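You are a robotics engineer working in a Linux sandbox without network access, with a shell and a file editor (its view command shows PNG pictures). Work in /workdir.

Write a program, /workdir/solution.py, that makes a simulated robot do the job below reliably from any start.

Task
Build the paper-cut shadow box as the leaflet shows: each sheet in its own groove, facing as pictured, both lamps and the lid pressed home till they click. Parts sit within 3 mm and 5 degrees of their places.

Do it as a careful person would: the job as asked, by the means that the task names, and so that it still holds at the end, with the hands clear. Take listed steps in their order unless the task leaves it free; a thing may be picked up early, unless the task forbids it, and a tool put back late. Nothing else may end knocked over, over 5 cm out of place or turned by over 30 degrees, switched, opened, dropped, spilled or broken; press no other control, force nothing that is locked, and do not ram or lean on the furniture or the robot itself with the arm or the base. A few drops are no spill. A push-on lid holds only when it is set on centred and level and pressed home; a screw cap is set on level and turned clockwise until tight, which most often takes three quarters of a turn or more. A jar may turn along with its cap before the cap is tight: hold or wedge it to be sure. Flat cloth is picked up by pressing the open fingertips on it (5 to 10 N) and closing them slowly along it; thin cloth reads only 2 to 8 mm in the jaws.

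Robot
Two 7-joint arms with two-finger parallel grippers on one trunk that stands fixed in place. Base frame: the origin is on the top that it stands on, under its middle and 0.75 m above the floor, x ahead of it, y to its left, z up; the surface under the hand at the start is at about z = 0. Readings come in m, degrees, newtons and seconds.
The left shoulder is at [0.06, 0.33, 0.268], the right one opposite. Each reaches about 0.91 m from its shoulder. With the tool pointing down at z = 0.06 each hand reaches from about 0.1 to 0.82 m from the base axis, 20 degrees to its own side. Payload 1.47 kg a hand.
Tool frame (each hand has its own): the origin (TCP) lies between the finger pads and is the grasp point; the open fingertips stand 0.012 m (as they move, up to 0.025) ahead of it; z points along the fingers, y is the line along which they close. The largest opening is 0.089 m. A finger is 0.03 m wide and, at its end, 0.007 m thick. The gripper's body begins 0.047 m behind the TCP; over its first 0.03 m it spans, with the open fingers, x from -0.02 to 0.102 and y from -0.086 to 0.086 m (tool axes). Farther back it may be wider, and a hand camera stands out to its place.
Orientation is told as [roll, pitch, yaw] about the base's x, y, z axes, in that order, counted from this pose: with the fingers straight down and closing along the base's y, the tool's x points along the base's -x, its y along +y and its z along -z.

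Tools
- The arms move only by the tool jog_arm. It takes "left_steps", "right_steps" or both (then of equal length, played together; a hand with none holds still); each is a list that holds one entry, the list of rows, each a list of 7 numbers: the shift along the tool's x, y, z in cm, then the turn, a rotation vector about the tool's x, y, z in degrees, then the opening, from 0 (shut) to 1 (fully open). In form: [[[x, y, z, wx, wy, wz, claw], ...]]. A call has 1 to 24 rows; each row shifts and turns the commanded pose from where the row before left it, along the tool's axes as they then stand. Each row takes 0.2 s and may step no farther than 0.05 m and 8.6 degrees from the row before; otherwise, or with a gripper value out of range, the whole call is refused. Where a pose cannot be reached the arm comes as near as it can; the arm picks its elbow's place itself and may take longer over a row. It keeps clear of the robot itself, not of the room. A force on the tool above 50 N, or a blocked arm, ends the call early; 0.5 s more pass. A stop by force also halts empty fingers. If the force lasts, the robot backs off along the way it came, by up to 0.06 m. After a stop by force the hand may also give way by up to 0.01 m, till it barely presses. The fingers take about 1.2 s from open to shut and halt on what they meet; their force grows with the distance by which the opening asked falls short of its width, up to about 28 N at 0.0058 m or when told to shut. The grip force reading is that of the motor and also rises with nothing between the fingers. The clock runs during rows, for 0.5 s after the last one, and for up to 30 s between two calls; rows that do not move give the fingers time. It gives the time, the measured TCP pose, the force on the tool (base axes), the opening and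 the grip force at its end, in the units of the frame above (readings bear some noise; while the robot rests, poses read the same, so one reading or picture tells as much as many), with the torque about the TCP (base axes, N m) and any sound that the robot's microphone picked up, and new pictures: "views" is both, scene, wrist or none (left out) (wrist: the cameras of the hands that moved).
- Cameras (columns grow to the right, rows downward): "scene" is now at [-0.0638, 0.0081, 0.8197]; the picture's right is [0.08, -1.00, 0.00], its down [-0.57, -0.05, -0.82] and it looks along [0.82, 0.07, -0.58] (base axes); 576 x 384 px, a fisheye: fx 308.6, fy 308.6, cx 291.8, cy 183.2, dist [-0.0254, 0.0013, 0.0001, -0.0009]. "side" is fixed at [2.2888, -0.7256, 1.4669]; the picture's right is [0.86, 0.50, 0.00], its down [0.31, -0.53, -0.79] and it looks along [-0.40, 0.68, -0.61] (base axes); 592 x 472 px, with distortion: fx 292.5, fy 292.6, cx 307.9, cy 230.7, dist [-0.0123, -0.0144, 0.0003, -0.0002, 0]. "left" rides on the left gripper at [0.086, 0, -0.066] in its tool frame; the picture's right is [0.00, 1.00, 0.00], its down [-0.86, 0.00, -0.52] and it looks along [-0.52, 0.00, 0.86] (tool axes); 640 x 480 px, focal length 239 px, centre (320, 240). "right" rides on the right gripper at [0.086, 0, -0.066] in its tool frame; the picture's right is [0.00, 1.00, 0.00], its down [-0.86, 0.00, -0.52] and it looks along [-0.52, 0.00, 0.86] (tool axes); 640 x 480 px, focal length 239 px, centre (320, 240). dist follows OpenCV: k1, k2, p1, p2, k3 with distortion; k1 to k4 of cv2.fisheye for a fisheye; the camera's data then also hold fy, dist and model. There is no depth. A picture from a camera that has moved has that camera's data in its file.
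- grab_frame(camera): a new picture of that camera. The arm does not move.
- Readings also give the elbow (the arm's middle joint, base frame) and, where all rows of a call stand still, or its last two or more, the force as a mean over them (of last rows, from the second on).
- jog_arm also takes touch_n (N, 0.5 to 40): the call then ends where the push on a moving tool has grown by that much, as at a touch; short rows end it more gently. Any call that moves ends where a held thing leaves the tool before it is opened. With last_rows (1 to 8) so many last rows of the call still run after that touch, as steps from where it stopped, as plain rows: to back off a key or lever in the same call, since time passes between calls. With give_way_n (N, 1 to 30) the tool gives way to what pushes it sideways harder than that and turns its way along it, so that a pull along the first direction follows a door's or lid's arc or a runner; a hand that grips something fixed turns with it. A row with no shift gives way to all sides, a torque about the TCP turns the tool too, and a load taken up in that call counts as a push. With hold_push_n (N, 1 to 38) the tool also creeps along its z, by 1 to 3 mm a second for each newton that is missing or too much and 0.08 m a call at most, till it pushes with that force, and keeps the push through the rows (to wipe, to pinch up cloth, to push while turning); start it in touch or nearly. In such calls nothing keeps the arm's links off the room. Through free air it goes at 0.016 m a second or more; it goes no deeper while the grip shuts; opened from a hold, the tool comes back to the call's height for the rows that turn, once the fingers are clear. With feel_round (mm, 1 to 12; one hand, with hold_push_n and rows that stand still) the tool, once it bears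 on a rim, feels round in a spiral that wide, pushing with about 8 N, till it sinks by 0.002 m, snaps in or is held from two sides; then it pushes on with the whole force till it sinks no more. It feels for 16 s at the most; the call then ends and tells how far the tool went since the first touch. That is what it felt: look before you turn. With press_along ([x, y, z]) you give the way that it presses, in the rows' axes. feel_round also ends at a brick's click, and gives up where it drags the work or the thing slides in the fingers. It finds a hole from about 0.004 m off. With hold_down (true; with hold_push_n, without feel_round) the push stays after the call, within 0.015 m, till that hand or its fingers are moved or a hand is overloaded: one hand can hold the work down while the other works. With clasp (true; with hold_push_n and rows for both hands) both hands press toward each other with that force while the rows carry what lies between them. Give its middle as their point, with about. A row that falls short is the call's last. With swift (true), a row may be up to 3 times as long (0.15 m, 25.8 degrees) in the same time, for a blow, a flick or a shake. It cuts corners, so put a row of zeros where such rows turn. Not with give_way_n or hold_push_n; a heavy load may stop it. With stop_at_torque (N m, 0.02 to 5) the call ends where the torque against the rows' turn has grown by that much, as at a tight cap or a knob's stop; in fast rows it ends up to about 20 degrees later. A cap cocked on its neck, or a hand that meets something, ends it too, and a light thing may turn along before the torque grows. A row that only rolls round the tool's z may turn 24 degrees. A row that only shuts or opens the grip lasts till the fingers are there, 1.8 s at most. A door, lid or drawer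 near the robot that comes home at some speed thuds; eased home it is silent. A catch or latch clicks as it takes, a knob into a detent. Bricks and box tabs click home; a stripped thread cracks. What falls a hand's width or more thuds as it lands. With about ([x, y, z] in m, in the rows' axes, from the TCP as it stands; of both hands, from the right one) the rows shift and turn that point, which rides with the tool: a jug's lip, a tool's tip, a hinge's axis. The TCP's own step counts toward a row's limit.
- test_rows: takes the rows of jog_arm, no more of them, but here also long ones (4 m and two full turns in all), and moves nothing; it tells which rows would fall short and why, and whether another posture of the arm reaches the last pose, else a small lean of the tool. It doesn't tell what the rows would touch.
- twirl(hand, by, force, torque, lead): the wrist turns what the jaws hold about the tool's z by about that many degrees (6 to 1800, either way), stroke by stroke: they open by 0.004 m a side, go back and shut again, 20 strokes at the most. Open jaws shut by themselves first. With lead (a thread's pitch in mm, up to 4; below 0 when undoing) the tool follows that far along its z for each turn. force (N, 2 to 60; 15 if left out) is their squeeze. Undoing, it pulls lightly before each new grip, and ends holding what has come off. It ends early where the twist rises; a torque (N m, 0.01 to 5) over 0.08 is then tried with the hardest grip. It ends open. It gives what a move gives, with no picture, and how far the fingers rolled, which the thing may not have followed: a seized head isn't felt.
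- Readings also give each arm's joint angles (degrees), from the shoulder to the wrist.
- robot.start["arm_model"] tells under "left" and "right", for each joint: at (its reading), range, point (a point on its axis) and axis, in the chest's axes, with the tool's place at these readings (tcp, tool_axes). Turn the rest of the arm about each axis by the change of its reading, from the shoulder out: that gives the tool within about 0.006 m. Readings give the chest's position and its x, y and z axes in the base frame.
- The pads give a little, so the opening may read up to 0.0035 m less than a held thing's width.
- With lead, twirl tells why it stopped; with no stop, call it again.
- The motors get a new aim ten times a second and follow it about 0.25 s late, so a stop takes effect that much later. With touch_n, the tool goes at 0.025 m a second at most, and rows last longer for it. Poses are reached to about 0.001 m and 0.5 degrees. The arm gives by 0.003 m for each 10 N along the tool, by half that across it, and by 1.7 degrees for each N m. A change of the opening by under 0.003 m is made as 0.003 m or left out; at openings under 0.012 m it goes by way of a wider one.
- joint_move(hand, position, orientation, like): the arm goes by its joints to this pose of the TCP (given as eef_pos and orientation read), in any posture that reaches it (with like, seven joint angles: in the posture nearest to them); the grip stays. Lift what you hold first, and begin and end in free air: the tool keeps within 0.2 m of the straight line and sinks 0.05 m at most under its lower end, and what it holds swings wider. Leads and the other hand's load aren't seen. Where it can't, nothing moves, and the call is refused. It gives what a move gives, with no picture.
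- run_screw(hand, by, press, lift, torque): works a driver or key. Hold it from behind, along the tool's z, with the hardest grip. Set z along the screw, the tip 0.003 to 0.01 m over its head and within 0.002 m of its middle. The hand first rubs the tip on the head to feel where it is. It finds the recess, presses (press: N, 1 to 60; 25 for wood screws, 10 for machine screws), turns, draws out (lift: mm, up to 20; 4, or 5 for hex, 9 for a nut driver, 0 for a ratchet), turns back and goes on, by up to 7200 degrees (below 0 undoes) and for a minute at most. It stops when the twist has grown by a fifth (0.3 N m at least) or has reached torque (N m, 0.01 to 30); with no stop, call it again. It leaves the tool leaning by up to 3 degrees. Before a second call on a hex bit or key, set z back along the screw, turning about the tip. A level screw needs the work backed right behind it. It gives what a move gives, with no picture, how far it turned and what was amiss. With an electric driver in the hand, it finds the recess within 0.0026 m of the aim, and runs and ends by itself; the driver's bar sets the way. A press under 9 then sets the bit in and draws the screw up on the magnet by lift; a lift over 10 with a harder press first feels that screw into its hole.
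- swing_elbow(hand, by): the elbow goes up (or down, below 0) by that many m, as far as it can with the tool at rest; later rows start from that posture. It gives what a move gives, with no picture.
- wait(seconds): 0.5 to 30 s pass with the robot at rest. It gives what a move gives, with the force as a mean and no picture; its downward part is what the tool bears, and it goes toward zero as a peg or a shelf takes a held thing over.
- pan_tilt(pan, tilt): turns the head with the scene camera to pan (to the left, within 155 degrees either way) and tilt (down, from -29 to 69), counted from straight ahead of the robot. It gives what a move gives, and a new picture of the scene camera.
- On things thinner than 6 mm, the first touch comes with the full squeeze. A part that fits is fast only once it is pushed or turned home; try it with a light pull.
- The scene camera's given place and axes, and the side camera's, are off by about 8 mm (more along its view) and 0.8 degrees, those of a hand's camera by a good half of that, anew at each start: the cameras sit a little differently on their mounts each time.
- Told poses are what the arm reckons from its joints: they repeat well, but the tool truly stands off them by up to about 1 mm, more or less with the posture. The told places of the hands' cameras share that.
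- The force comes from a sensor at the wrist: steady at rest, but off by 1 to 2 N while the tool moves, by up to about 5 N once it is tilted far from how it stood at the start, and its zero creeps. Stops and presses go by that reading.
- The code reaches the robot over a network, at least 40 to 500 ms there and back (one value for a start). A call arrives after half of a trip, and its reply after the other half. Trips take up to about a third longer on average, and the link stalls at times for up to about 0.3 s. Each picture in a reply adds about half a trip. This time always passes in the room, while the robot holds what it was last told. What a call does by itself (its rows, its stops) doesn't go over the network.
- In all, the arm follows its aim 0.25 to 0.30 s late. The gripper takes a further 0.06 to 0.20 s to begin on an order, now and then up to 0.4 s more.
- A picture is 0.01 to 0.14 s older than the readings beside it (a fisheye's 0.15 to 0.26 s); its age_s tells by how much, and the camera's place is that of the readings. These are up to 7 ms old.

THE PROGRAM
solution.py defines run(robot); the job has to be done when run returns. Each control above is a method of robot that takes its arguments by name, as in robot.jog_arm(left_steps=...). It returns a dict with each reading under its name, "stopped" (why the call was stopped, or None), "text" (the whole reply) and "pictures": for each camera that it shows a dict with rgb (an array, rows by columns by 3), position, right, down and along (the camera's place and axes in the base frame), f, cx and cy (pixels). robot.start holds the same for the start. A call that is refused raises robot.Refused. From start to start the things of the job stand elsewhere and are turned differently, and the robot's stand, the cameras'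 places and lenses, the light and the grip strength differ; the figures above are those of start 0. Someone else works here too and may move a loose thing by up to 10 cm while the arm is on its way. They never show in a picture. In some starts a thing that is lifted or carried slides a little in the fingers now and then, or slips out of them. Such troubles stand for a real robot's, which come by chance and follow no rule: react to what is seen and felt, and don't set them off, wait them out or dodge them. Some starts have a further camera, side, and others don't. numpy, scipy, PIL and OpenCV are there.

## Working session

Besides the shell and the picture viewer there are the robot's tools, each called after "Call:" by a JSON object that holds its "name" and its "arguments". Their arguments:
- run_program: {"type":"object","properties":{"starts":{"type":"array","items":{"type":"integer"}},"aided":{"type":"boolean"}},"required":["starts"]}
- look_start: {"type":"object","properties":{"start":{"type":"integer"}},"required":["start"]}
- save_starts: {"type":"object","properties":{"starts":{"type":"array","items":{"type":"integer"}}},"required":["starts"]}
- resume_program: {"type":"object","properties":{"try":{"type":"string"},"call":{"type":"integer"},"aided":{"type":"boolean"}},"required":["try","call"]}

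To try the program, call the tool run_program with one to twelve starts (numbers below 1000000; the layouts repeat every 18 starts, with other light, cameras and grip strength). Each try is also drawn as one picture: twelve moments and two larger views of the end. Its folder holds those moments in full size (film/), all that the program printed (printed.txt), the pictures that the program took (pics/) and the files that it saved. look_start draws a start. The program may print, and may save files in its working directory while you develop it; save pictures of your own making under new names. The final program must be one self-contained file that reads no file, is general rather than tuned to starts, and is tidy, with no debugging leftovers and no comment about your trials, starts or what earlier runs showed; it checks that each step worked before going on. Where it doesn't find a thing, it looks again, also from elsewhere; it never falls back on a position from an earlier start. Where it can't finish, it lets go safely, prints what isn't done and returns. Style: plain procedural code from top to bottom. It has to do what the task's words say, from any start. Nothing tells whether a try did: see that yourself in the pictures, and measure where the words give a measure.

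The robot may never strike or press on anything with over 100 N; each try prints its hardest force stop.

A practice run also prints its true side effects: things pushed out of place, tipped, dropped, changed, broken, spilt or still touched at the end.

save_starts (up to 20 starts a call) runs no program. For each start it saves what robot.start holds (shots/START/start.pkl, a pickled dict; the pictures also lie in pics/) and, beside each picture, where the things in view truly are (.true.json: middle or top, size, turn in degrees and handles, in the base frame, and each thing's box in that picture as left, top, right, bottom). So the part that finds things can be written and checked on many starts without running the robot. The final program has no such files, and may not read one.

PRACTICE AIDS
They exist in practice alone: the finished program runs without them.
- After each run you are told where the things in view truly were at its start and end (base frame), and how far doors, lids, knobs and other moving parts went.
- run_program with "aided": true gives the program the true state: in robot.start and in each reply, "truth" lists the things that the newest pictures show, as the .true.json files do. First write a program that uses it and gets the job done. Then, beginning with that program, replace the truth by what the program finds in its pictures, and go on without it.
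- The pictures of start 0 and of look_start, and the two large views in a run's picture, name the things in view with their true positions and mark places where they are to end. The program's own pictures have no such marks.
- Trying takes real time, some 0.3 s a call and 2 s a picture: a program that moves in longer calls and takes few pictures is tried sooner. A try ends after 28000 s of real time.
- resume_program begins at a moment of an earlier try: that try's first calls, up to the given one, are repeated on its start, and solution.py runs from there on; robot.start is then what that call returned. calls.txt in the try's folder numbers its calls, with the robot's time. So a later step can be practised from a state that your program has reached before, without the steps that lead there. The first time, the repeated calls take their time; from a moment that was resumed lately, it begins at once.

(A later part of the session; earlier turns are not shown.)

```bash
cd /workdir; sed -n 1000,1660p solution.py
```

```text
def fallen_sheet(views, name, last):
    """Finds a sheet in any pose. Where its window doesn't tell, it has tipped the way that it went."""
    tints = [tinted(view, SHEETS[name][0]) for view in views]
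    region = S.things["rack"], [box((-212, 268), (-320, 540), (-15, 260))]
    ways = [shift(0, 0, SHEET_HEIGHT / 2) @ turn(0, 0, a) @ turn(b, 0, 0) @ shift(0, 0, -SHEET_HEIGHT / 2)
            for a in (0, 180) for b in (0, 180)]
    middles = rectangles(tints, loose_lines(tints, region), 144, SHEET_HEIGHT)
    loose = [middle @ shift(0, 0, -SHEET_HEIGHT / 2) @ way for middle in middles for way in ways]
    loose.sort(key=lambda pose: -evidence(views, tints, name, pose)[1])
    found = []
    for poses, give, weight in ((loose[:14], LOOSE, 1), (rack_slots(), SLOTTED, 1.1), (
            [S.things["frame"] @ HOMES[sheet] for sheet in SHEETS], IN_GROOVE, 1.3)):
        poses = [fit_one(views, name, pose, give)[0] for pose in poses]
        found += [(weight * merit(views, tints, name, pose), pose) for pose in poses]
    score, best = max(found, key=lambda entry: entry[0])
    if not score:
        return None
    went = (best @ shift(0, 0, SHEET_HEIGHT / 2) - last @ shift(0, 0, SHEET_HEIGHT / 2))[:3, 3]
    rolled = turn(np.clip(np.cross((0, 0, 1), went), -45, 45)) @ last
    return max((best @ way for way in ways), key=lambda pose: (20 + np.sum((pose * rolled)[:3, :3]))
               * (1 if name in SYMMETRIC else merit(views, tints, name, pose)))


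def lamp_coloured(views, pose):
    """Whether the pictures show a cream top on a grey body at that pose."""
    warmth = []
    for heights in (range(36, 49, 2), range(56, 90, 4)):
        colours = [(0, 0, 0)]
        for view in views:
            toward = (inv(pose) @ camera(view))[:2, 3]
            side = [(*(11 * toward / norm(toward)), z) for z in heights]
            colours += list(seen_at(view, apply(pose, side), S.things))
        red, _, blue = np.median(colours, 0) + 15
        warmth.append(np.log(red / blue))
    return warmth[1] - warmth[0] > 0.06


def leaning_lids():
    """Batches of the poses in which the lid may lean on the frame's left wall, or on its corners."""
    slopes = [S.things["frame"] @ shift(-70 * np.sign(skew), 85, FRAME_TOP) @ turn(0, 0, skew)
              @ turn(-tilt, 0, 0) @ shift(35 * np.sign(skew), FRAME_TOP / np.sin(np.radians(tilt)) - 90, 0)
              for tilt in range(36, 81, 5) for skew in range(-30, 31, 10)]
    return (slope @ batch for slope in slopes for batch in spread(np.eye(4), 50, 90))


def fallen_part(views, name, about):
    """Finds a lamp or the lid near a place, in each way that it may have come to rest."""
    rests = ([(0, 0, 0), (FRAME_FLOOR, 0, 0), (2, 20, 180), (11, 90, 180), (11 - BOARD, 90, 180)]
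             if name in LAMPS else [(z, 0, 90) for z in (0, FRAME_TOP - LID_SKIRT, FRAME_TOP)])
    found = [] if name in LAMPS else search(views, name, leaning_lids(), LOOSE, 10)
    for z, tilt, spin in rests:
        batches = spread(shift(*about[:2], S.things["rack"][2, 3] + z), 150, spin)
        found += search(views, name, (batch @ turn(0, tilt, 0) for batch in batches), LYING, 10)
    for pose, share in sorted(found, key=lambda fitted: -fitted[1]):
        if vacant(name, pose) and (share > 0.45 and lamp_coloured(views, pose) if name in LAMPS else share > FAIR):
            return pose
    return None


def follow_board(views):
    """Finds the rack and its sheets anew. If the board has slid, all on it has gone along."""
    before = S.things["rack"]
    rack, share = search(views, "rack", spread(before, 20, 6, 4), STANDING)[0]
    if share > FAIR:
        S.things = {name: rack @ inv(before) @ pose for name, pose in S.things.items()}
    for name in [name for name in SHEETS if name in S.things and name not in S.done]:
        pose, share = fit_one(views, name, S.things[name], SLOTTED)
        if share > FAIR:
            place(name, pose)


def find_again(hand, name):
    """Looks for a thing that has slipped out of the fingers or was moved."""
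    last = S.things[name]
    if name == "frame":
        park(hand)
        return seek(OTHER[hand], name, last, 200, 45, STANDING)
    about = (last + S.stores.get(name, last))[:3, 3] / 2
    for target in (about, last[:3, 3], about - (0, 150, 0) if name in SHEETS else about + (0, 150, 0)):
        views = look_round(hand, target)
        del S.things[name]
        if name in SHEETS:
            follow_board(views)
        pose = fallen_sheet(views, name, last) if name in SHEETS else fallen_part(views, name, target)
        S.things[name] = last if pose is None else pose
        if pose is not None:
            return
    raise Lost(name)


# ---------------------------------------------------------------- grasping what lies askew

SCOOPS = {24: 25, 36: 31, 46: 38, 56: 48}  # how steeply the fingers meet a lying sheet: their opening
FOLDED = 153  # with the elbow bent so far, the forearm comes too near the trunk and the leaflet
STEEP = 56  # from fingers this steep a sheet slides off, unless its far edge has met a slot


def wireframe(low, high, pitch=4):
    """Points along the edges of a box."""
    counts = np.int_((high - low) / pitch) + 2
    grid = np.stack(np.meshgrid(*map(np.linspace, low, high, counts)), -1).reshape(-1, 3)
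    return grid[((grid == low) | (grid == high)).sum(1) > 1]


def hand_points(width):
    """Points on the gripper and the wrist, and points in the gap between the fingers."""
    knuckles = 45 + 0.47 * width
    boxes = [*hand_boxes(width), box((-22, 22), (-knuckles, knuckles), (-80, -40)),
             box((-36, 116), (-28, 28), (-110, -48)), box((-60, 60), (-60, 60), (-330, -200))]
    return (np.vstack([wireframe(low, high, 4 if high[2] > -20 else 12) for low, high in boxes]),
            wireframe(*box((-15, 15), (-width / 2, width / 2), (0, FINGERTIP))))


def obstacles(but):
    return bodies_of(S.things, but) + surroundings(LEAFLET, GROUND)


def free(hand, pose, points, bodies):
    """Whether the hand can come down and straight on to that pose without touching anything."""
    back = pose @ shift(0, 0, -35)
    if pose[2, 2] > -0.2 or min(spare_reach(hand, pose), spare_reach(hand, raised(back, 30))) < 8:
        return False
    if any(depth_in(apply(at, points), bodies).max() > -2
           for at in (pose, pose @ shift(0, 0, -15), back, raised(back, 40))):
        return False
    low, high = posture(hand, pose), posture(hand, above(hand, back, HIGH + 20))
    return low is not None and high is not None and abs(low - high).max() < 70 and low[3] < FOLDED


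def edge_axes(quarter):
    """Axes on the middle of a sheet's edge, z pointing out of it; 0 is the top edge."""
    half = 72 if quarter % 180 else SHEET_HEIGHT / 2
    return shift(0, 0, SHEET_HEIGHT / 2) @ turn(quarter, 0, 0) @ shift(0, 0, half)


def edge_grasp(quarter, along, lean, depth=20):
    """The TCP in a sheet's axes with the fingers over one of its edges."""
    depth -= 15 * abs(np.sin(np.radians(lean)))
    return edge_axes(quarter) @ shift(0, along, -depth) @ tool(-90, lean) @ shift(0, 0, -FINGERTIP)


def plain(grasp, width, risk=0):
    """A way to take a thing: the opening, the TCP's poses in the thing's axes, the final grasp."""
    return SimpleNamespace(width=width, poses=[grasp], grasp=grasp, risk=risk)


def scoop(grasp, quarter, tilt, risk):
    """A way to take a sheet: one finger goes under an edge and tilts it up about the far one."""
    hinge = edge_axes(quarter + 180) @ turn(180, 0, 0)
    lifts = [hinge @ turn(0, tilt * part, 0) @ inv(hinge) for part in np.linspace(0, 1, 5)]
    edge, up = edge_axes(quarter)[:3, 3], np.sign(tilt) * lifts[-1][:3, 0]
    width = SCOOPS[abs(tilt)]
    poses = [shift(apply(lift, edge) - apply(lifts[-1], edge) + part * (width / 2 - 5.5) * up) @ lifts[-1] @ grasp
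             for lift, part in zip(lifts, (1, 0.95, 0.75, 0.5, 0))]
    return SimpleNamespace(width=width, poses=poses, grasp=grasp, risk=risk + abs(tilt) // 6 - 2)


def sheet_ways(name, steep=False):
    """The ways to take a sheet by its faces. Those that get less of the card count as risky."""
    pose, ways = S.things[name], []
    pad = [(x, 0, FINGERTIP - z) for x in range(-14, 15, 2) for z in range(1, 24, 2)]
    for quarter, depth, lean in product(range(0, 360, 90), (20, 13), sorted(range(-60, 61, 15), key=abs)):
        edge = pose @ edge_axes(quarter)
        lying = abs(edge[2, 0]) > 0.3 and abs(edge[2, 1]) < 0.35 and edge[2, 2] > -0.1
        for along, roll in product(sorted(range(-63, 64, 9), key=abs), (0, 180)):
            grasp = edge_grasp(quarter, along, lean, depth) @ turn(0, 0, roll)
            bite = 4 * np.sum(depth_in(apply(grasp, pad), [(np.eye(4), MODELS[name].boxes)]) > 0)
            if bite < 150:
                continue
            risk = 2 * (bite < 250) + (depth < 20)
            ways.append(plain(grasp, 14, risk))
            if lying and bite > 330 and along % 18 == 0 and abs(lean) <= 30:
                ways += [scoop(grasp, quarter, tilt * np.sign(pose[2, 0]), risk + abs(lean) // 30)
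                         for tilt in SCOOPS if (tilt == STEEP) == steep]
    return ways


def plan(hand, name, ways, goals):
    """The safest and most upright free way that serves for the first goal that can be served.
    Ways like one that has failed come last."""
    source, others = S.things[name], obstacles(name)
    shapes = {width: hand_points(width) for width in {way.width for way in ways}}
    open_ways = []
    for way in ways:
        (points, gap), poses = shapes[way.width], source @ np.array(way.poses)
        if (poses[0, 2, 2] < -0.2 and all(depth_in(apply(pose, gap), others).max() < -1 for pose in poses)
                and all(depth_in(apply(pose, points), others).max() < -1 for pose in poses[1:])
                and free(hand, poses[0], points, obstacles(None)) and spare_reach(hand, poses[-1]) > 8):
            open_ways.append(way)
    fresh = [way for way in open_ways
             if all(norm(untwist(inv(pose) @ source @ way.poses[0])) > 12 for pose in S.failed)]
    for choice, goal in product((fresh, open_ways), goals):
        for way in sorted(choice, key=lambda way: way.risk - min(
                slant(source @ way.poses[0]), slant(goal @ way.grasp)) // 10):
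            if slant(goal @ way.grasp) > 115 and free(hand, goal @ way.grasp, shapes[way.width][0], others):
                return way, goal
    raise Wedged("the fingers cannot get at it where it lies")


def way_out(hand, shifts):
    """Of these shifts, the one on which the hand and what it holds brush past the least."""
    name = S.held[hand][0]
    points = np.vstack([apply(S.things[name], wireframe(*MODELS[name].boxes[0])),
                        apply(tcp(hand), hand_points(opening(hand))[0])])
    parts = np.linspace(0.1, 1, 16)[:, None, None]
    return min(shifts, key=lambda way: np.sum(depth_in(points + parts * way, obstacles(name)) > -1))


def leeway(frame):
    """The reach that the arms have to spare for the lid and for the foremost groove."""
    return min(spare_reach("left", frame @ raised(HOMES["lid"], 60) @ tool(0)),
               spare_reach("right", frame @ shift(GROOVES[-1], 0, FRAME_TOP + 8) @ edge_grasp(0, 0, 45)))


def better_place():
    """A free place beside the rack for the frame, if it stands out of reach; else None."""
    now = leeway(S.things["frame"])
    if now >= 0:
        return None
    loose = bodies_of({name: pose for name, pose in S.things.items() if name not in S.done}, "frame")
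    places = [S.things["rack"] @ shift(8, y, 0) for y in range(240, 400, 5)]
    places = [pose for pose in places if leeway(pose) > now + 10
              and depth_in(apply(pose, MODELS["frame"].edges[:, :3]), loose).max() < -6]
    return max(places, key=lambda pose: min(leeway(pose), 15), default=None)


# ---------------------------------------------------------------- handling the parts

def centred(name, grip):
    """The jaws put the part's axis, or a sheet's whole plane, midway between them."""
    grip = grip.copy()
    if name in SHEETS:
        normal = grip[:3, 0]
        grip[:3, :3] = (turn(np.degrees(np.cross(normal, (0, np.sign(normal[1]), 0)))) @ grip)[:3, :3]
    else:
        axis = grip[:3, 2]
        grip[:3, :3] = (turn(np.degrees(np.cross(axis, axis * (1, 0, 1)))) @ grip)[:3, :3]
    grip[1, 3] = 0
    return grip


def close_on(hand, thickness, *poses):
    """Goes straight on through the poses and grips."""
    back, width = S.aim[hand], opening(hand)
    if not move(hand, *poses, step=5, touch=5):
        move(hand, back)
        raise Trouble("the fingers met something on the way to it")
    set_fingers(hand, 0)
    jog({hand: [np.zeros(6)] * 2})
    if not max(0.6 * thickness, thickness - 4) < opening(hand) < thickness + 2:
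        set_fingers(hand, width)
        move(hand, back)
        raise Trouble("the fingers did not get it")


def take(hand, name, thickness, *poses):
    close_on(hand, thickness, *poses)
    S.stores[name] = S.things[name]
    S.held[hand] = name, centred(name, inv(tcp(hand)) @ S.things[name]), opening(hand)


def holding(hand, pose):
    """The pose of the TCP that puts the held thing at that pose of the frame's axes."""
    pose = S.things["frame"] @ pose
    return within_reach(hand, pose @ inv(S.held[hand][1]), pose[:3, 3], 3)


def release(hand, width):
    del S.held[hand]
    set_fingers(hand, width)
    jog({hand: [np.zeros(6)] * 2})


def watch_from(hand):
    """The right hand watches the frame from its side, the left hand from behind it."""
    pose = S.things["frame"] @ (shift(-20, -250, 200) @ tool(-90, 65) if hand == "right" else
                                shift(-240, 0, 320) @ tool(0, -30) @ inv(shift(CAMERA)))
    pose = within_reach(hand, pose)
    if norm((S.aim[hand] - pose)[:3, 3]) > 20:
        go_over(hand, pose)
    set_fingers(hand, FULL_OPENING)


def inspect(hand, watched):
    """Finds the frame anew and, with the other hand's camera to help, the held part."""
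    name, grip, _ = S.held[hand]
    views = look(hand, OTHER[hand]) if watched else look(hand)
    spot(views, "frame", STANDING)
    if not watched:
        return views
    place(name, tcp(hand) @ centred(name, grip))
    fit(views, {"frame": (S.things["frame"], STANDING)}, (2, 1.5))
    spot(views, name, IN_HAND, slides(hand))
    poses, _ = fit(views, {"frame": (S.things["frame"], STANDING), name: (S.things[name], IN_HAND)},
                   (3, 2, 1.5, 1.5))
    for thing, pose in poses.items():
        place(thing, pose)
    return views


def line_up(hand, goal, tolerance, watched=True):
    """Brings the held part to a goal in the frame's axes, by sight. Returns the last views."""
    for _ in range(4):
        frame = S.things["frame"]
        travel(hand, holding(hand, goal))
        if watched:
            watch_from(OTHER[hand])
        views = inspect(hand, watched)
        if watched and norm((S.things["frame"] - frame)[:3, 3]) > 20:
            park(OTHER[hand])
        name, grip, _ = S.held[hand]
        miss = untwist(inv(holding(hand, goal) @ grip) @ S.things[name])
        if norm(miss[:2]) < tolerance and abs(miss[2]) < 3 and norm(miss[3:]) < 1.5:
            break
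    return views


def at_home(name):
    miss = inv(S.things["frame"] @ HOMES[name]) @ S.things[name]
    askew = slant(miss) if name in LAMPS else norm(wrap(untwist(miss)[3:], 180 if name == "lid" else 360))
    return norm(miss[:2, 3]) < 3 and miss[2, 3] < 4.5 and askew < 4


def set_down(hand, name, width):
    """Lowers a lamp or the lid onto its catch and lets go."""
    move(hand, holding(hand, raised(HOMES[name], -2)), step=2, touch=4)
    if not at_home(name):
        raise Trouble("it stands on a rim")
    release(hand, width)
    travel(hand, raised(tcp(hand), 10))


def press_home(hand, name, snaps):
    """Presses on the part's top with the shut fingertips till one more click has been heard."""
    height = LAMP_HEIGHT if name in LAMPS else LID_HEIGHT
    top = apply(S.things["frame"] @ HOMES[name], (0, 0, height + FINGERTIP + 1))
    pose = shift(top) @ tool(heading(tcp(hand)) + 180)
    travel(hand, raised(pose, 8))
    for _ in range(2):
        if S.snaps > snaps:
            return
        set_fingers(hand, 0)
        move(hand, raised(pose, -4), step=2, touch=3)
        for force in (12, 18, 24, 31, 38):
            if S.snaps == snaps:
                jog({hand: [np.zeros(6)] * 8}, hold_push_n=force, give_way_n=2)
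        jog({hand: [(0, 0, -1, 0, 0, 0)] * 4 + [np.zeros(6)]})
        S.aim[hand] = tcp(hand)
        travel(hand, raised(pose, 15))
    if S.snaps == snaps:
        raise Trouble("it did not click")


def bring_near():
    """Slides the frame by its side wall to where both arms reach it, if they do not."""
    hand, grasp, goal = "right", shift(10, -76.5, FRAME_TOP + 8) @ tool(180, 15), better_place()
    if goal is None:
        return
    park("left")
    set_fingers(hand, 32)
    go_over(hand, raised(S.things["frame"] @ grasp, 70))
    spot(look(hand), "frame", STANDING)
    start = level(S.things["frame"])
    goal = level(raised(goal, (start - goal)[2, 3]))
    travel(hand, raised(start @ grasp, 30))
    close_on(hand, 17, start @ grasp)
    move(hand, goal @ grasp, step=5, touch=14)
    set_fingers(hand, 32)
    place("frame", level(tcp(hand) @ inv(grasp)))
    travel(hand, raised(tcp(hand), 70))
    spot(look(hand), "frame", STANDING)


def fetch_lamp(name):
    hand = "left"
    bring_near()
    if slant(S.things[name]) > 45:
        stand_lamp(name)
    lamp = S.things[name] @ turn(0, 0, heading(S.things["frame"]) - heading(S.things[name]))
    grasp = shift(0, 0, LAMP_HEIGHT - 4) @ tool(180)
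    place(name, lamp)
    watch_from("right")
    set_fingers(hand, 45)
    go_over(hand, lamp @ raised(grasp, 50), 240)
    spot(look(hand), name, STANDING, spread(lamp, 16, 0, 4))
    lamp = S.things[name]
    travel(hand, lamp @ raised(grasp, 35))
    take(hand, name, 21, lamp @ grasp)
    if not move(hand, lamp @ raised(grasp, 30), step=5, touch=14):
        release(hand, 45)
        raise Trouble("it is caught where it stands")


def insert_lamp(name):
    hand, home, snaps = "left", HOMES[name], S.snaps
    over = raised(home, FRAME_TOP)
    bring_near()
    watch_from("right")
    go_over(hand, holding(hand, over), 300)
    line_up(hand, over, 3)
    if better_place() is not None:
        raise Trouble("the frame stands out of reach")
    if not move(hand, holding(hand, raised(home, 30)), step=5, touch=4):
        raise Trouble("it met something in the frame")
    line_up(hand, raised(home, 20), 0.8, False)
    set_down(hand, name, 27)
    press_home(hand, name, snaps)


def set_aside(hand, goal):
    """Stands the held part at a pose in the rack or on the board, and lets go."""
    pose = goal @ inv(S.held[hand][1])
    go_over(hand, within_reach(hand, raised(pose, 45), spare=3), HIGH + 20, 0.6)
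    for beside in (0, 2.5, -2.5):
        pose = within_reach(hand, goal @ shift(beside, 0, 0) @ inv(S.held[hand][1]), spare=3)
        travel(hand, within_reach(hand, raised(pose, 45), spare=3))
        move(hand, raised(pose, -BOARD - 4), step=4, touch=3)
        if (tcp(hand) - pose)[2, 3] < 15:
            break
    release(hand, opening(hand) + 16)
    travel(hand, tcp(hand) @ shift(0, 0, -35))


def stand_up(hand, name, ways, goals, thickness, shifts):
    """Takes a fallen part, draws it out by one of the shifts and stands it at one of the goals."""
    way, goal = plan(hand, name, ways, goals)
    poses = [S.things[name] @ pose for pose in way.poses]
    set_fingers(hand, way.width)
    back = poses[0] @ shift(0, 0, -35)
    over = within_reach(hand, raised(back, 110), spare=3)
    go_over(hand, over, wide=0.45)
    S.failed.append(poses[0])
    if not move(hand, raised(back, 30), back, step=5, touch=5):
        move(hand, over)
        raise Trouble("the hand met something on the way to it")
    S.things[name] = poses[-1] @ inv(way.grasp)
    take(hand, name, thickness, *poses)
    S.stores[name] = goal
    out = within_reach(hand, shift(way_out(hand, shifts)) @ poses[-1], spare=3)
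    if not move(hand, out, step=5, touch=14):
        release(hand, way.width)
        move(hand, tcp(hand) @ shift(0, 0, -35))
        raise Trouble("it is caught where it lies")
    S.failed.clear()
    set_aside(hand, goal)


def stand_lamp(name):
    """Draws a lying lamp out lengthwise, as something may rest on it, and stands it where its top lay."""
    source = S.things[name]
    ways = [plain(shift(0, 0, height) @ tool(yaw, -45) @ shift(0, 0, -back), 31)
            for height in range(72, 40, -4) for back in (27, 29.5) for yaw in (0, 10, -10)]
    foot = level(source @ shift(11, 0, 85) @ turn(0, -90, 0))
    goals = [foot @ turn(0, 0, yaw) for yaw in (180, 135, 225, 90, 270, 45, 315, 0)]
    stand_up("left", name, ways, goals, 21, [50 * source[:3, 2] + (0, 0, 30)])


def free_slots(name):
    return [slot for slot in rack_slots() if vacant(name, slot)]


def stand_sheet(name, steep=False):
    """Takes a fallen sheet by any free edge and stands it in the rack, as nearly right as can be."""
    slots = sorted(free_slots(name), key=lambda slot: abs(slot[0, 3] - 520))
    stands = [shift(0, y, z) @ turn(0, 0, yaw) @ turn(quarter, 0, 0) @ shift(0, 0, -SHEET_HEIGHT / 2)
              for quarter, y, z in ((0, 0, 55), (90, -66, 72), (270, -66, 72), (180, 0, 55)) for yaw in (0, 180)]
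    up, face = np.array((0, 0, 60)), S.things[name][:3, 0] * np.sign(S.things[name][2, 0])
    stand_up("right", name, sheet_ways(name, steep), [slot @ stand for stand in stands for slot in slots],
             2.6, [up, up + 30 * face, up - 50 * face[2] * face])


def make_room(name):
    """Moves a standing sheet that is near a fallen one to a farther slot. Tells whether there was one."""
    def distance(pose):
        return abs(apply(inv(pose) @ S.things[name], (0, 0, SHEET_HEIGHT / 2))[0])

    standing = [other for other in SHEETS if other != name and in_rack(other)]
    for other in sorted(standing, key=lambda other: distance(S.things[other]))[:2]:
        slots = [slot for slot in free_slots(other) if distance(slot) > distance(S.things[other]) + 30]
        with suppress(Wedged):
            stand_up("right", other, sheet_ways(other), sorted(slots, key=distance, reverse=True), 2.6,
                     [np.array((0, 0, 60))])
            return True
    return False


def in_rack(name):
    misses = [untwist(inv(slot) @ S.things[name]) for slot in rack_slots()]
    return any((abs(miss) < (8, 45, 8, 5, 6, 8)).all() for miss in misses)


def sheet_grasp(name):
    """The TCP in a sheet's axes, leaning no more than the arm needs to reach the groove."""
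    for lean in (25, 30, 35, 40, 45):
        grasp = edge_grasp(0, 0, lean)
        if spare_reach("right", S.things["frame"] @ raised(HOMES[name], FRAME_TOP) @ grasp) > 12:
            break
    return grasp


def fetch_sheet(name):
    hand, grasp = "right", sheet_grasp(name)
    for _ in range(6):
        if in_rack(name):
            break
        try:
            stand_sheet(name)
        except Wedged:
            if not make_room(name):
                stand_sheet(name, steep=True)
        find_again(hand, name)
    if not in_rack(name):
        raise Trouble("it does not stay upright in the rack")
    set_fingers(hand, 20)
    go_over(hand, within_reach(hand, raised(S.things[name] @ shift(-35, 0, 0) @ grasp, 55)), 220)
    watch_from("left")
    spot(look(hand), name, SLOTTED, spread(S.things[name], 20, 0, 3))
    tip = apply(S.things[name] @ grasp, (0, 0, FINGERTIP))
    pose = within_reach(hand, S.things[name] @ grasp, tip, 6, S.things[name][:3, 1])
    travel(hand, within_reach(hand, raised(pose, 30), spare=3))
    take(hand, name, 2.6, pose)
    beside = holding(hand, shift(0, -220, ALOFT) @ HOMES[name])
    travel(hand, within_reach(hand, raised(pose, 35), spare=3),
           within_reach(hand, raised(pose, FRAME_TOP + 12)), beside)


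def check_window(view, name):
    """Puts the held sheet back if its window shows that it is another one, or faces away."""
    pose, shares = S.things[name], {}
    things = {thing: S.things[thing] for thing in ["frame"] + S.done}
    for other, yaw in [(other, yaw) for other in SHEETS if other not in S.done for yaw in (0, 180)]:
        shares[other, yaw] = np.mean(edges_found(view, other, {**things, other: pose @ turn(0, 0, yaw)}))
    other, yaw = max(shares, key=shares.get)
    if shares[other, yaw] > shares[name, 0] + 0.04:
        set_aside("right", S.stores[name])
        S.things[name], S.things[other] = S.things[other], S.things[name] @ turn(0, 0, yaw)
        S.stores[name] = S.things[name]
        raise Trouble("the window of the sheet in the hand was not as pictured")


def insert_sheet(name):
    hand, home = "right", HOMES[name]
    over = raised(home, FRAME_TOP - FRAME_FLOOR + 8)
    watch_from("left")
    line_up(hand, raised(home, ALOFT), 5)
    check_window(line_up(hand, over, 0.8)[1], name)
    if not move(hand, holding(hand, raised(over, -22)), step=2, touch=2.5):
        raise Trouble("it did not enter its groove")
    # The opening fingers would push the sheet behind, so they let go just above its top edge.
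    tips = apply(inv(S.held[hand][1]), [(x, 0, FINGERTIP) for x in (-15, 15)])
    last = holding(hand, raised(home, max(2, SHEET_HEIGHT - tips[:, 2].min())))
    if not move(hand, last, step=5, touch=4):
        raise Trouble("it stuck in its groove")
    release(hand, 12)
    travel(hand, raised(last, 10), within_reach(hand, raised(last, 70)))
    views = look(hand, "left")
    spot(views, "frame", STANDING)
    fit(views, {"frame": (S.things["frame"], STANDING)}, (2, 1.5))
    place(name, S.things["frame"] @ home)
    spot(views, name, IN_GROOVE, [S.things[name][None]])
    if not at_home(name):
        raise Trouble("it is not down in its groove")


def lay_lid(name):
    """Takes a leaning lid by its knob and lays it where it lay before."""
    ways = [plain(shift(0, 0, 29) @ tool(yaw, lean) @ shift(0, 0, past - FINGERTIP), 45)
            for lean, past in ((0, 11), (15, 8), (30, 4), (-15, 8), (-30, 4)) for yaw in range(0, 360, 15)]
    goals = [level(S.stores.get(name, S.things[name])) @ turn(0, 0, yaw) for yaw in (0, 180)]
    stand_up("left", name, ways, goals, 26, [25 * S.things[name][:3, 2] + (0, 0, 35)])


def fetch_lid(name):
    hand = "left"
    if slant(S.things[name]) > 15:
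        lay_lid(name)
    watch_from("right")
    set_fingers(hand, 55)
    away = (S.things[name] - S.things["frame"] @ shift(-30, 0, 0))[:2, 3]
    yaw = easy_yaw(hand, S.things[name][:3, 3], np.degrees(np.arctan2(away[1], away[0])) + 180)
    go_over(hand, vantage(hand, apply(S.things[name], (0, 0, 14)), yaw, 0, 270), 260)
    views = look(hand)
    spot(views, name, LYING, spread(S.things[name], 130, 90))
    grasp = shift(0, 0, LID_HEIGHT + 1) @ tool(yaw - heading(S.things[name]))
    go_over(hand, within_reach(hand, raised(S.things[name] @ grasp, 60)), 200)
    before = S.things[name]
    spot(look(hand) + views, name, LYING)
    if norm((S.things[name] - before)[:3, 3]) > 15:
        raise Trouble("it was moved")
    travel(hand, raised(S.things[name] @ grasp, 35))
    take(hand, name, 26, S.things[name] @ grasp)


def insert_lid(name):
    hand, snaps = "left", S.snaps
    over = raised(HOMES[name], LID_SKIRT + 12)
    if abs(wrap(heading(S.things["frame"] @ over @ inv(S.held[hand][1])) - 15)) > 90:
        place(name, S.things[name] @ turn(0, 0, 180))
    # Right over the frame, the lid would hide it from the hand's camera.
    short = shift(-70 * S.held[hand][1][0, :3] * (1, 1, 0)) @ raised(over, 10)
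    watch_from("right")
    go_over(hand, holding(hand, short), 205)
    line_up(hand, short, 5)
    travel(hand, holding(hand, over))
    spot(look(hand, "right"), name, IN_HAND, slides(hand))
    travel(hand, holding(hand, over))
    set_down(hand, name, 45)
    press_home(hand, name, snaps)


def install(name):
    hand, fetch, insert = (("right", fetch_sheet, insert_sheet) if name in SHEETS else
                           ("left", fetch_lamp, insert_lamp) if name in LAMPS else
                           ("left", fetch_lid, insert_lid))
    missing = [name] if slant(S.things[name]) > 45 else []  # what lies may have rolled since
    for _ in range(10):
        try:
            if hand in S.held:
                move(hand, above(hand, tcp(hand), 245), step=20)
            if hand in S.held and name in missing:
                set_aside(hand, S.stores[name])
            for thing in missing:
                find_again(hand, thing)
            if hand not in S.held and not (name in SHEETS and at_home(name)):
                fetch(name)
            if hand in S.held:
                insert(name)
            S.done.append(name)
            return place("frame", S.things["frame"])
        except Trouble as trouble:
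            print(f"The {name}: {trouble}.")
            missing = [trouble.name] if isinstance(trouble, Lost) else []
            if hand not in S.held and name not in missing:
                missing.append(name)
    raise Trouble(f"the {name} would not go in")


def withdraw(hand):
    """Puts back what the hand still holds, and takes the hand clear."""
    for _ in range(2):
        try:
            if hand in S.held:
                set_aside(hand, S.stores[S.held[hand][0]])
            return park(hand)
        except (Trouble, Blocked, S.robot.Refused) as trouble:
            print(f"The {hand} hand is not clear: {trouble}.")


def run(robot):
    begin(robot)
    try:
        survey()
        for name in HOMES:
            install(name)
    except (Trouble, Blocked, robot.Refused) as trouble:
        print(f"Stopped: {trouble}.")
    for hand in sorted(HANDS, key=lambda hand: hand in S.held):
        withdraw(hand)
    missing = [name for name in HOMES if name not in S.done]
    print("Not done: " + ", ".join(missing) if missing else "The shadow box is built.")
```

Call:
{"name": "run_program", "arguments": {"starts": [142,143,144,145,146,147,148,150]}}

```text
start 142: the program ran to its end; ended at 482 s after 275 calls; force stops 0; side effects: none; picture: runs/044_start142/film.png
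truly, at the start (base frame, m): grooved frame middle [0.61, 0.001, 0.074], turned 93.0 degrees; gold-edged pane middle [0.659, -0.237, 0.067], turned 93.0 degrees; black fir cutout middle [0.569, -0.242, 0.067], turned 93.0 degrees; blue boat cutout middle [0.749, -0.232, 0.067], turned 93.0 degrees; green hill cutout middle [0.524, -0.245, 0.067], turned 93.0 degrees; purple mountain cutout middle [0.704, -0.234, 0.067], turned 93.0 degrees; orange sunset cutout middle [0.614, -0.24, 0.067], turned 93.0 degrees; white diffuser middle [0.479, -0.247, 0.067], turned 93.0 degrees; battery lamp middle [0.479, 0.183, 0.061], turned 93.0 degrees; battery lamp middle [0.474, 0.273, 0.061], turned 93.0 degrees; oak lid middle [0.663, 0.234, 0.031], turned -132.0 degrees; tied bouquet middle [0.137, -0.672, 0.221], turned 90.0 degrees; leaflet middle [0.275, 0.065, 0.133], turned 93.0 degrees; glass jar middle [0.153, -0.665, 0.079], turned 90.0 degrees
truly, at the end (base frame, m): grooved frame middle [0.61, 0.0, 0.074], turned 93.0 degrees; gold-edged pane middle [0.668, 0.004, 0.079], turned 93.0 degrees; black fir cutout middle [0.655, 0.003, 0.079], turned 93.0 degrees; blue boat cutout middle [0.642, 0.002, 0.079], turned 93.0 degrees; green hill cutout middle [0.63, 0.001, 0.079], turned 93.0 degrees; purple mountain cutout middle [0.616, 0.001, 0.079], turned 93.0 degrees; orange sunset cutout middle [0.603, 0.001, 0.079], turned 93.0 degrees; white diffuser middle [0.59, 0.0, 0.079], turned 93.0 degrees; oak lid middle [0.61, 0.0, 0.148], turned 93.0 degrees; leaflet middle [0.275, 0.065, 0.133], turned 93.0 degrees; tied bouquet middle [0.137, -0.672, 0.221], turned 90.0 degrees
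The gold pane: the gold pane is not where it was.
The shadow box is built.

start 143: the program ran to its end; ended at 580 s after 274 calls; force stops 0; side effects: none; picture: runs/044_start143/film.png
truly, at the start (base frame, m): grooved frame middle [0.66, 0.001, 0.074], turned 93.0 degrees; gold-edged pane middle [0.709, -0.237, 0.067], turned 93.0 degrees; black fir cutout middle [0.619, -0.242, 0.067], turned 93.0 degrees; blue boat cutout middle [0.799, -0.232, 0.067], turned 93.0 degrees; green hill cutout middle [0.574, -0.245, 0.067], turned 93.0 degrees; purple mountain cutout middle [0.754, -0.234, 0.067], turned 93.0 degrees; orange sunset cutout middle [0.664, -0.24, 0.067], turned 93.0 degrees; white diffuser middle [0.529, -0.247, 0.067], turned 93.0 degrees; battery lamp middle [0.529, 0.183, 0.061], turned 93.0 degrees; battery lamp middle [0.524, 0.273, 0.061], turned 93.0 degrees; oak lid middle [0.687, 0.238, 0.031], turned 127.0 degrees; leaflet middle [0.32, 0.084, 0.133], turned 100.0 degrees
truly, at the end (base frame, m): grooved frame middle [0.659, 0.0, 0.074], turned 93.0 degrees; gold-edged pane middle [0.717, 0.003, 0.079], turned 93.0 degrees; black fir cutout middle [0.704, 0.002, 0.079], turned 93.0 degrees; blue boat cutout middle [0.69, 0.002, 0.079], turned 93.0 degrees; green hill cutout middle [0.678, 0.001, 0.079], turned 93.0 degrees; purple mountain cutout middle [0.665, 0.001, 0.079], turned 93.0 degrees; orange sunset cutout middle [0.652, -0.001, 0.079], turned 93.0 degrees; white diffuser middle [0.639, -0.001, 0.079], turned 93.0 degrees; battery lamp middle [0.617, -0.038, 0.073], turned 100.0 degrees; battery lamp middle [0.613, 0.034, 0.073], turned 93.0 degrees; oak lid middle [0.659, 0.0, 0.148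], turned 93.0 degrees; leaflet middle [0.32, 0.084, 0.133], turned 100.0 degrees; tied bouquet middle [0.187, -0.672, 0.221], turned 90.0 degrees
The shadow box is built.

start 144: the program ran to its end; ended at 494 s after 260 calls; force stops 0; side effects: none; picture: runs/044_start144/film.png
truly, at the start (base frame, m): grooved frame middle [0.61, 0.051, 0.074], turned 93.0 degrees; gold-edged pane middle [0.659, -0.187, 0.067], turned 93.0 degrees; black fir cutout middle [0.569, -0.192, 0.067], turned 93.0 degrees; blue boat cutout middle [0.749, -0.182, 0.067], turned 93.0 degrees; green hill cutout middle [0.524, -0.195, 0.067], turned 93.0 degrees; purple mountain cutout middle [0.704, -0.184, 0.067], turned 93.0 degrees; orange sunset cutout middle [0.614, -0.19, 0.067], turned 93.0 degrees; white diffuser middle [0.479, -0.197, 0.067], turned 93.0 degrees; battery lamp middle [0.479, 0.233, 0.061], turned 93.0 degrees; battery lamp middle [0.474, 0.323, 0.061], turned 93.0 degrees; oak lid middle [0.614, 0.305, 0.031], turned 162.0 degrees; leaflet middle [0.288, 0.101, 0.133], turned 97.0 degrees; shadow box board middle [0.6, 0.05, 0.021], turned 93.0 degrees
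truly, at the end (base frame, m): grooved frame middle [0.61, 0.051, 0.074], turned 93.0 degrees; gold-edged pane middle [0.668, 0.055, 0.079], turned 93.0 degrees; black fir cutout middle [0.656, 0.053, 0.079], turned 93.0 degrees; blue boat cutout middle [0.643, 0.053, 0.079], turned 93.0 degrees; green hill cutout middle [0.629, 0.052, 0.079], turned 93.0 degrees; purple mountain cutout middle [0.616, 0.05, 0.079], turned 93.0 degrees; orange sunset cutout middle [0.603, 0.05, 0.079], turned 93.0 degrees; white diffuser middle [0.591, 0.05, 0.079], turned 93.0 degrees; battery lamp middle [0.568, 0.012, 0.073], turned 100.0 degrees; battery lamp middle [0.564, 0.084, 0.073], turned 93.0 degrees; oak lid middle [0.611, 0.05, 0.148], turned 93.0 degrees; leaflet middle [0.288, 0.101, 0.133], turned 97.0 degrees; tied bouquet middle [0.137, -0.622, 0.221], turned 90.0 degrees
The blue boat: it did not enter its groove.
The shadow box is built.

start 145: the program ran to its end; ended at 471 s after 277 calls; force stops 0; side effects: none; picture: runs/044_start145/film.png
truly, at the start (base frame, m): grooved frame middle [0.51, 0.051, 0.074], turned 93.0 degrees; gold-edged pane middle [0.559, -0.187, 0.067], turned 93.0 degrees; black fir cutout middle [0.469, -0.192, 0.067], turned 93.0 degrees; blue boat cutout middle [0.649, -0.182, 0.067], turned 93.0 degrees; green hill cutout middle [0.424, -0.195, 0.067], turned 93.0 degrees; purple mountain cutout middle [0.604, -0.184, 0.067], turned 93.0 degrees; orange sunset cutout middle [0.514, -0.189, 0.067], turned 93.0 degrees; white diffuser middle [0.379, -0.197, 0.067], turned 93.0 degrees; battery lamp middle [0.379, 0.234, 0.061], turned 93.0 degrees; battery lamp middle [0.374, 0.323, 0.061],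 turned 93.0 degrees; oak lid middle [0.555, 0.278, 0.031], turned -90.0 degrees; leaflet middle [0.187, 0.017, 0.133], turned 94.0 degrees; shadow box board middle [0.5, 0.05, 0.021], turned 93.0 degrees
truly, at the end (base frame, m): grooved frame middle [0.511, 0.05, 0.074], turned 93.0 degrees; gold-edged pane middle [0.569, 0.053, 0.079], turned 93.0 degrees; black fir cutout middle [0.555, 0.054, 0.079], turned 93.0 degrees; blue boat cutout middle [0.543, 0.052, 0.079], turned 93.0 degrees; green hill cutout middle [0.53, 0.052, 0.079], turned 93.0 degrees; purple mountain cutout middle [0.517, 0.05, 0.079], turned 93.0 degrees; orange sunset cutout middle [0.504, 0.05, 0.079], turned 93.0 degrees; white diffuser middle [0.491, 0.049, 0.079], turned 93.0 degrees; battery lamp middle [0.465, 0.084, 0.073], turned 88.0 degrees; oak lid middle [0.511, 0.05, 0.148], turned -87.0 degrees
The black fir: the black fir is not where it was.
The shadow box is built.

start 146: the program ran to its end; ended at 602 s after 331 calls; force stops 0; side effects: none; picture: runs/044_start146/film.png
truly, at the start (base frame, m): grooved frame middle [0.61, 0.001, 0.074], turned 93.0 degrees; gold-edged pane middle [0.659, -0.237, 0.067], turned 93.0 degrees; black fir cutout middle [0.569, -0.242, 0.067], turned 93.0 degrees; blue boat cutout middle [0.749, -0.232, 0.067], turned 93.0 degrees; green hill cutout middle [0.524, -0.245, 0.067], turned 93.0 degrees; purple mountain cutout middle [0.704, -0.234, 0.067], turned 93.0 degrees; orange sunset cutout middle [0.614, -0.239, 0.067], turned 93.0 degrees; white diffuser middle [0.479, -0.247, 0.067], turned 93.0 degrees; battery lamp middle [0.479, 0.184, 0.061], turned 93.0 degrees; battery lamp middle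 [0.474, 0.273, 0.061], turned 93.0 degrees; oak lid middle [0.686, 0.222, 0.031], turned 100.0 degrees; leaflet middle [0.264, 0.016, 0.133], turned 92.0 degrees; shadow box board middle [0.6, 0.0, 0.021], turned 93.0 degrees
truly, at the end (base frame, m): grooved frame middle [0.61, 0.0, 0.074], turned 93.0 degrees; gold-edged pane middle [0.668, 0.003, 0.079], turned 93.0 degrees; black fir cutout middle [0.655, 0.004, 0.079], turned 93.0 degrees; blue boat cutout middle [0.643, 0.002, 0.079], turned 93.0 degrees; green hill cutout middle [0.63, 0.001, 0.079], turned 93.0 degrees; purple mountain cutout middle [0.617, 0.001, 0.079], turned 93.0 degrees; orange sunset cutout middle [0.604, 0.0, 0.079], turned 93.0 degrees; white diffuser middle [0.591, 0.0, 0.079], turned 93.0 degrees; battery lamp middle [0.568, -0.038, 0.073], turned 93.0 degrees; battery lamp middle [0.564, 0.034, 0.073], turned 93.0 degrees; oak lid middle [0.611, 0.001, 0.148], turned 93.0 degrees; tied bouquet middle [0.137, -0.672, 0.221], turned 90.0 degrees
The white diffuser: the white diffuser is not where it was.
The gold pane: the gold pane is not where it was.
The shadow box is built.

start 147: the program ran to its end; ended at 493 s after 251 calls; force stops 0; side effects: none; picture: runs/044_start147/film.png
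truly, at the start (base frame, m): grooved frame middle [0.56, 0.051, 0.074], turned 93.0 degrees; gold-edged pane middle [0.609, -0.187, 0.067], turned 93.0 degrees; black fir cutout middle [0.519, -0.192, 0.067], turned 93.0 degrees; blue boat cutout middle [0.699, -0.182, 0.067], turned 93.0 degrees; green hill cutout middle [0.474, -0.195, 0.067], turned 93.0 degrees; purple mountain cutout middle [0.654, -0.184, 0.067], turned 93.0 degrees; orange sunset cutout middle [0.564, -0.19, 0.067], turned 93.0 degrees; white diffuser middle [0.429, -0.197, 0.067], turned 93.0 degrees; battery lamp middle [0.429, 0.233, 0.061], turned 93.0 degrees; battery lamp middle [0.424, 0.323, 0.061], turned 93.0 degrees; oak lid middle [0.596, 0.288, 0.031], turned 93.0 degrees; leaflet middle [0.208, -0.023, 0.133], turned 102.0 degrees; shadow box board middle [0.55, 0.05, 0.021], turned 93.0 degrees
truly, at the end (base frame, m): grooved frame middle [0.56, 0.05, 0.074], turned 93.0 degrees; gold-edged pane middle [0.618, 0.053, 0.079], turned 93.0 degrees; black fir cutout middle [0.606, 0.053, 0.079], turned 93.0 degrees; blue boat cutout middle [0.592, 0.052, 0.079], turned 93.0 degrees; green hill cutout middle [0.58, 0.051, 0.079], turned 93.0 degrees; purple mountain cutout middle [0.566, 0.051, 0.079], turned 93.0 degrees; orange sunset cutout middle [0.554, 0.049, 0.079], turned 93.0 degrees; white diffuser middle [0.541, 0.049, 0.079], turned 93.0 degrees; battery lamp middle [0.518, 0.012, 0.073], turned 93.0 degrees; battery lamp middle [0.514, 0.084, 0.073], turned 93.0 degrees; oak lid middle [0.56, 0.05, 0.148], turned 93.0 degrees
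The shadow box is built.

start 148: the program ran to its end; ended at 527 s after 283 calls; force stops 0; side effects: none; picture: runs/044_start148/film.png
truly, at the start (base frame, m): grooved frame middle [0.56, 0.051, 0.074], turned 93.0 degrees; gold-edged pane middle [0.609, -0.187, 0.067], turned 93.0 degrees; black fir cutout middle [0.519, -0.192, 0.067], turned 93.0 degrees; blue boat cutout middle [0.699, -0.182, 0.067], turned 93.0 degrees; green hill cutout middle [0.474, -0.195, 0.067], turned 93.0 degrees; purple mountain cutout middle [0.654, -0.184, 0.067], turned 93.0 degrees; orange sunset cutout middle [0.564, -0.19, 0.067], turned 93.0 degrees; white diffuser middle [0.429, -0.197, 0.067], turned 93.0 degrees; battery lamp middle [0.429, 0.233, 0.061], turned 93.0 degrees; battery lamp middle [0.424, 0.323, 0.061], turned 93.0 degrees; oak lid middle [0.596, 0.288, 0.031], turned 93.0 degrees; red t-shirt middle [0.581, -0.719, 0.032], its own corners (two of the hem, then the upper outer ends) [[0.66, -0.71, 0.001], [0.589, -0.722, 0.001], [0.526, -0.623, 0.001], [0.64, -0.792, 0.001]], the middle of its top edge [0.496, -0.701, 0.005], 20% lying open; leaflet middle [0.22, -0.043, 0.133], turned 89.0 degrees; tied bouquet middle [0.087, -0.622, 0.221], turned 90.0 degrees; shadow box board middle [0.55, 0.05, 0.021], turned 93.0 degrees
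truly, at the end (base frame, m): grooved frame middle [0.56, 0.05, 0.074], turned 93.0 degrees; gold-edged pane middle [0.618, 0.054, 0.079], turned 93.0 degrees; black fir cutout middle [0.605, 0.052, 0.079], turned 93.0 degrees; blue boat cutout middle [0.592, 0.051, 0.079], turned 93.0 degrees; green hill cutout middle [0.579, 0.051, 0.079], turned 93.0 degrees; purple mountain cutout middle [0.566, 0.05, 0.079], turned 93.0 degrees; orange sunset cutout middle [0.553, 0.049, 0.079], turned 93.0 degrees; white diffuser middle [0.541, 0.048, 0.079], turned 93.0 degrees; battery lamp middle [0.514, 0.084, 0.073], turned 86.0 degrees; oak lid middle [0.56, 0.05, 0.148], turned 93.0 degrees
The black fir: the black fir is not where it was.
The shadow box is built.

start 150: the program ran to its end; ended at 479 s after 259 calls; force stops 0; side effects: none; picture: runs/044_start150/film.png
truly, at the start (base frame, m): grooved frame middle [0.61, 0.001, 0.074], turned 93.0 degrees; gold-edged pane middle [0.659, -0.237, 0.067], turned 93.0 degrees; black fir cutout middle [0.569, -0.242, 0.067], turned 93.0 degrees; blue boat cutout middle [0.749, -0.232, 0.067], turned 93.0 degrees; green hill cutout middle [0.524, -0.245, 0.067], turned 93.0 degrees; purple mountain cutout middle [0.704, -0.234, 0.067], turned 93.0 degrees; orange sunset cutout middle [0.614, -0.24, 0.067], turned 93.0 degrees; white diffuser middle [0.479, -0.247, 0.067], turned 93.0 degrees; battery lamp middle [0.479, 0.183, 0.061], turned 93.0 degrees; battery lamp middle [0.474, 0.273, 0.061], turned 93.0 degrees; oak lid middle [0.691, 0.292, 0.03], turned 88.0 degrees; leaflet middle [0.268, 0.073, 0.133], turned 88.0 degrees; shadow box board middle [0.6, 0.0, 0.021], turned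 93.0 degrees
truly, at the end (base frame, m): grooved frame middle [0.61, 0.0, 0.074], turned 93.0 degrees; gold-edged pane middle [0.669, 0.003, 0.079], turned 93.0 degrees; black fir cutout middle [0.655, 0.004, 0.079], turned 93.0 degrees; blue boat cutout middle [0.642, 0.002, 0.079], turned 93.0 degrees; green hill cutout middle [0.63, 0.0, 0.079], turned 94.0 degrees; purple mountain cutout middle [0.616, 0.0, 0.079], turned 93.0 degrees; orange sunset cutout middle [0.604, 0.001, 0.079], turned 93.0 degrees; white diffuser middle [0.591, -0.001, 0.079], turned 93.0 degrees; battery lamp middle [0.569, -0.038, 0.073], turned 93.0 degrees; battery lamp middle [0.564, 0.034, 0.073], turned 93.0 degrees; oak lid middle [0.611, 0.0, 0.148], turned 93.0 degrees; leaflet middle [0.268, 0.073, 0.133], turned 88.0 degrees; tied bouquet middle [0.137, -0.672, 0.221], turned 90.0 degrees
The shadow box is built.
```

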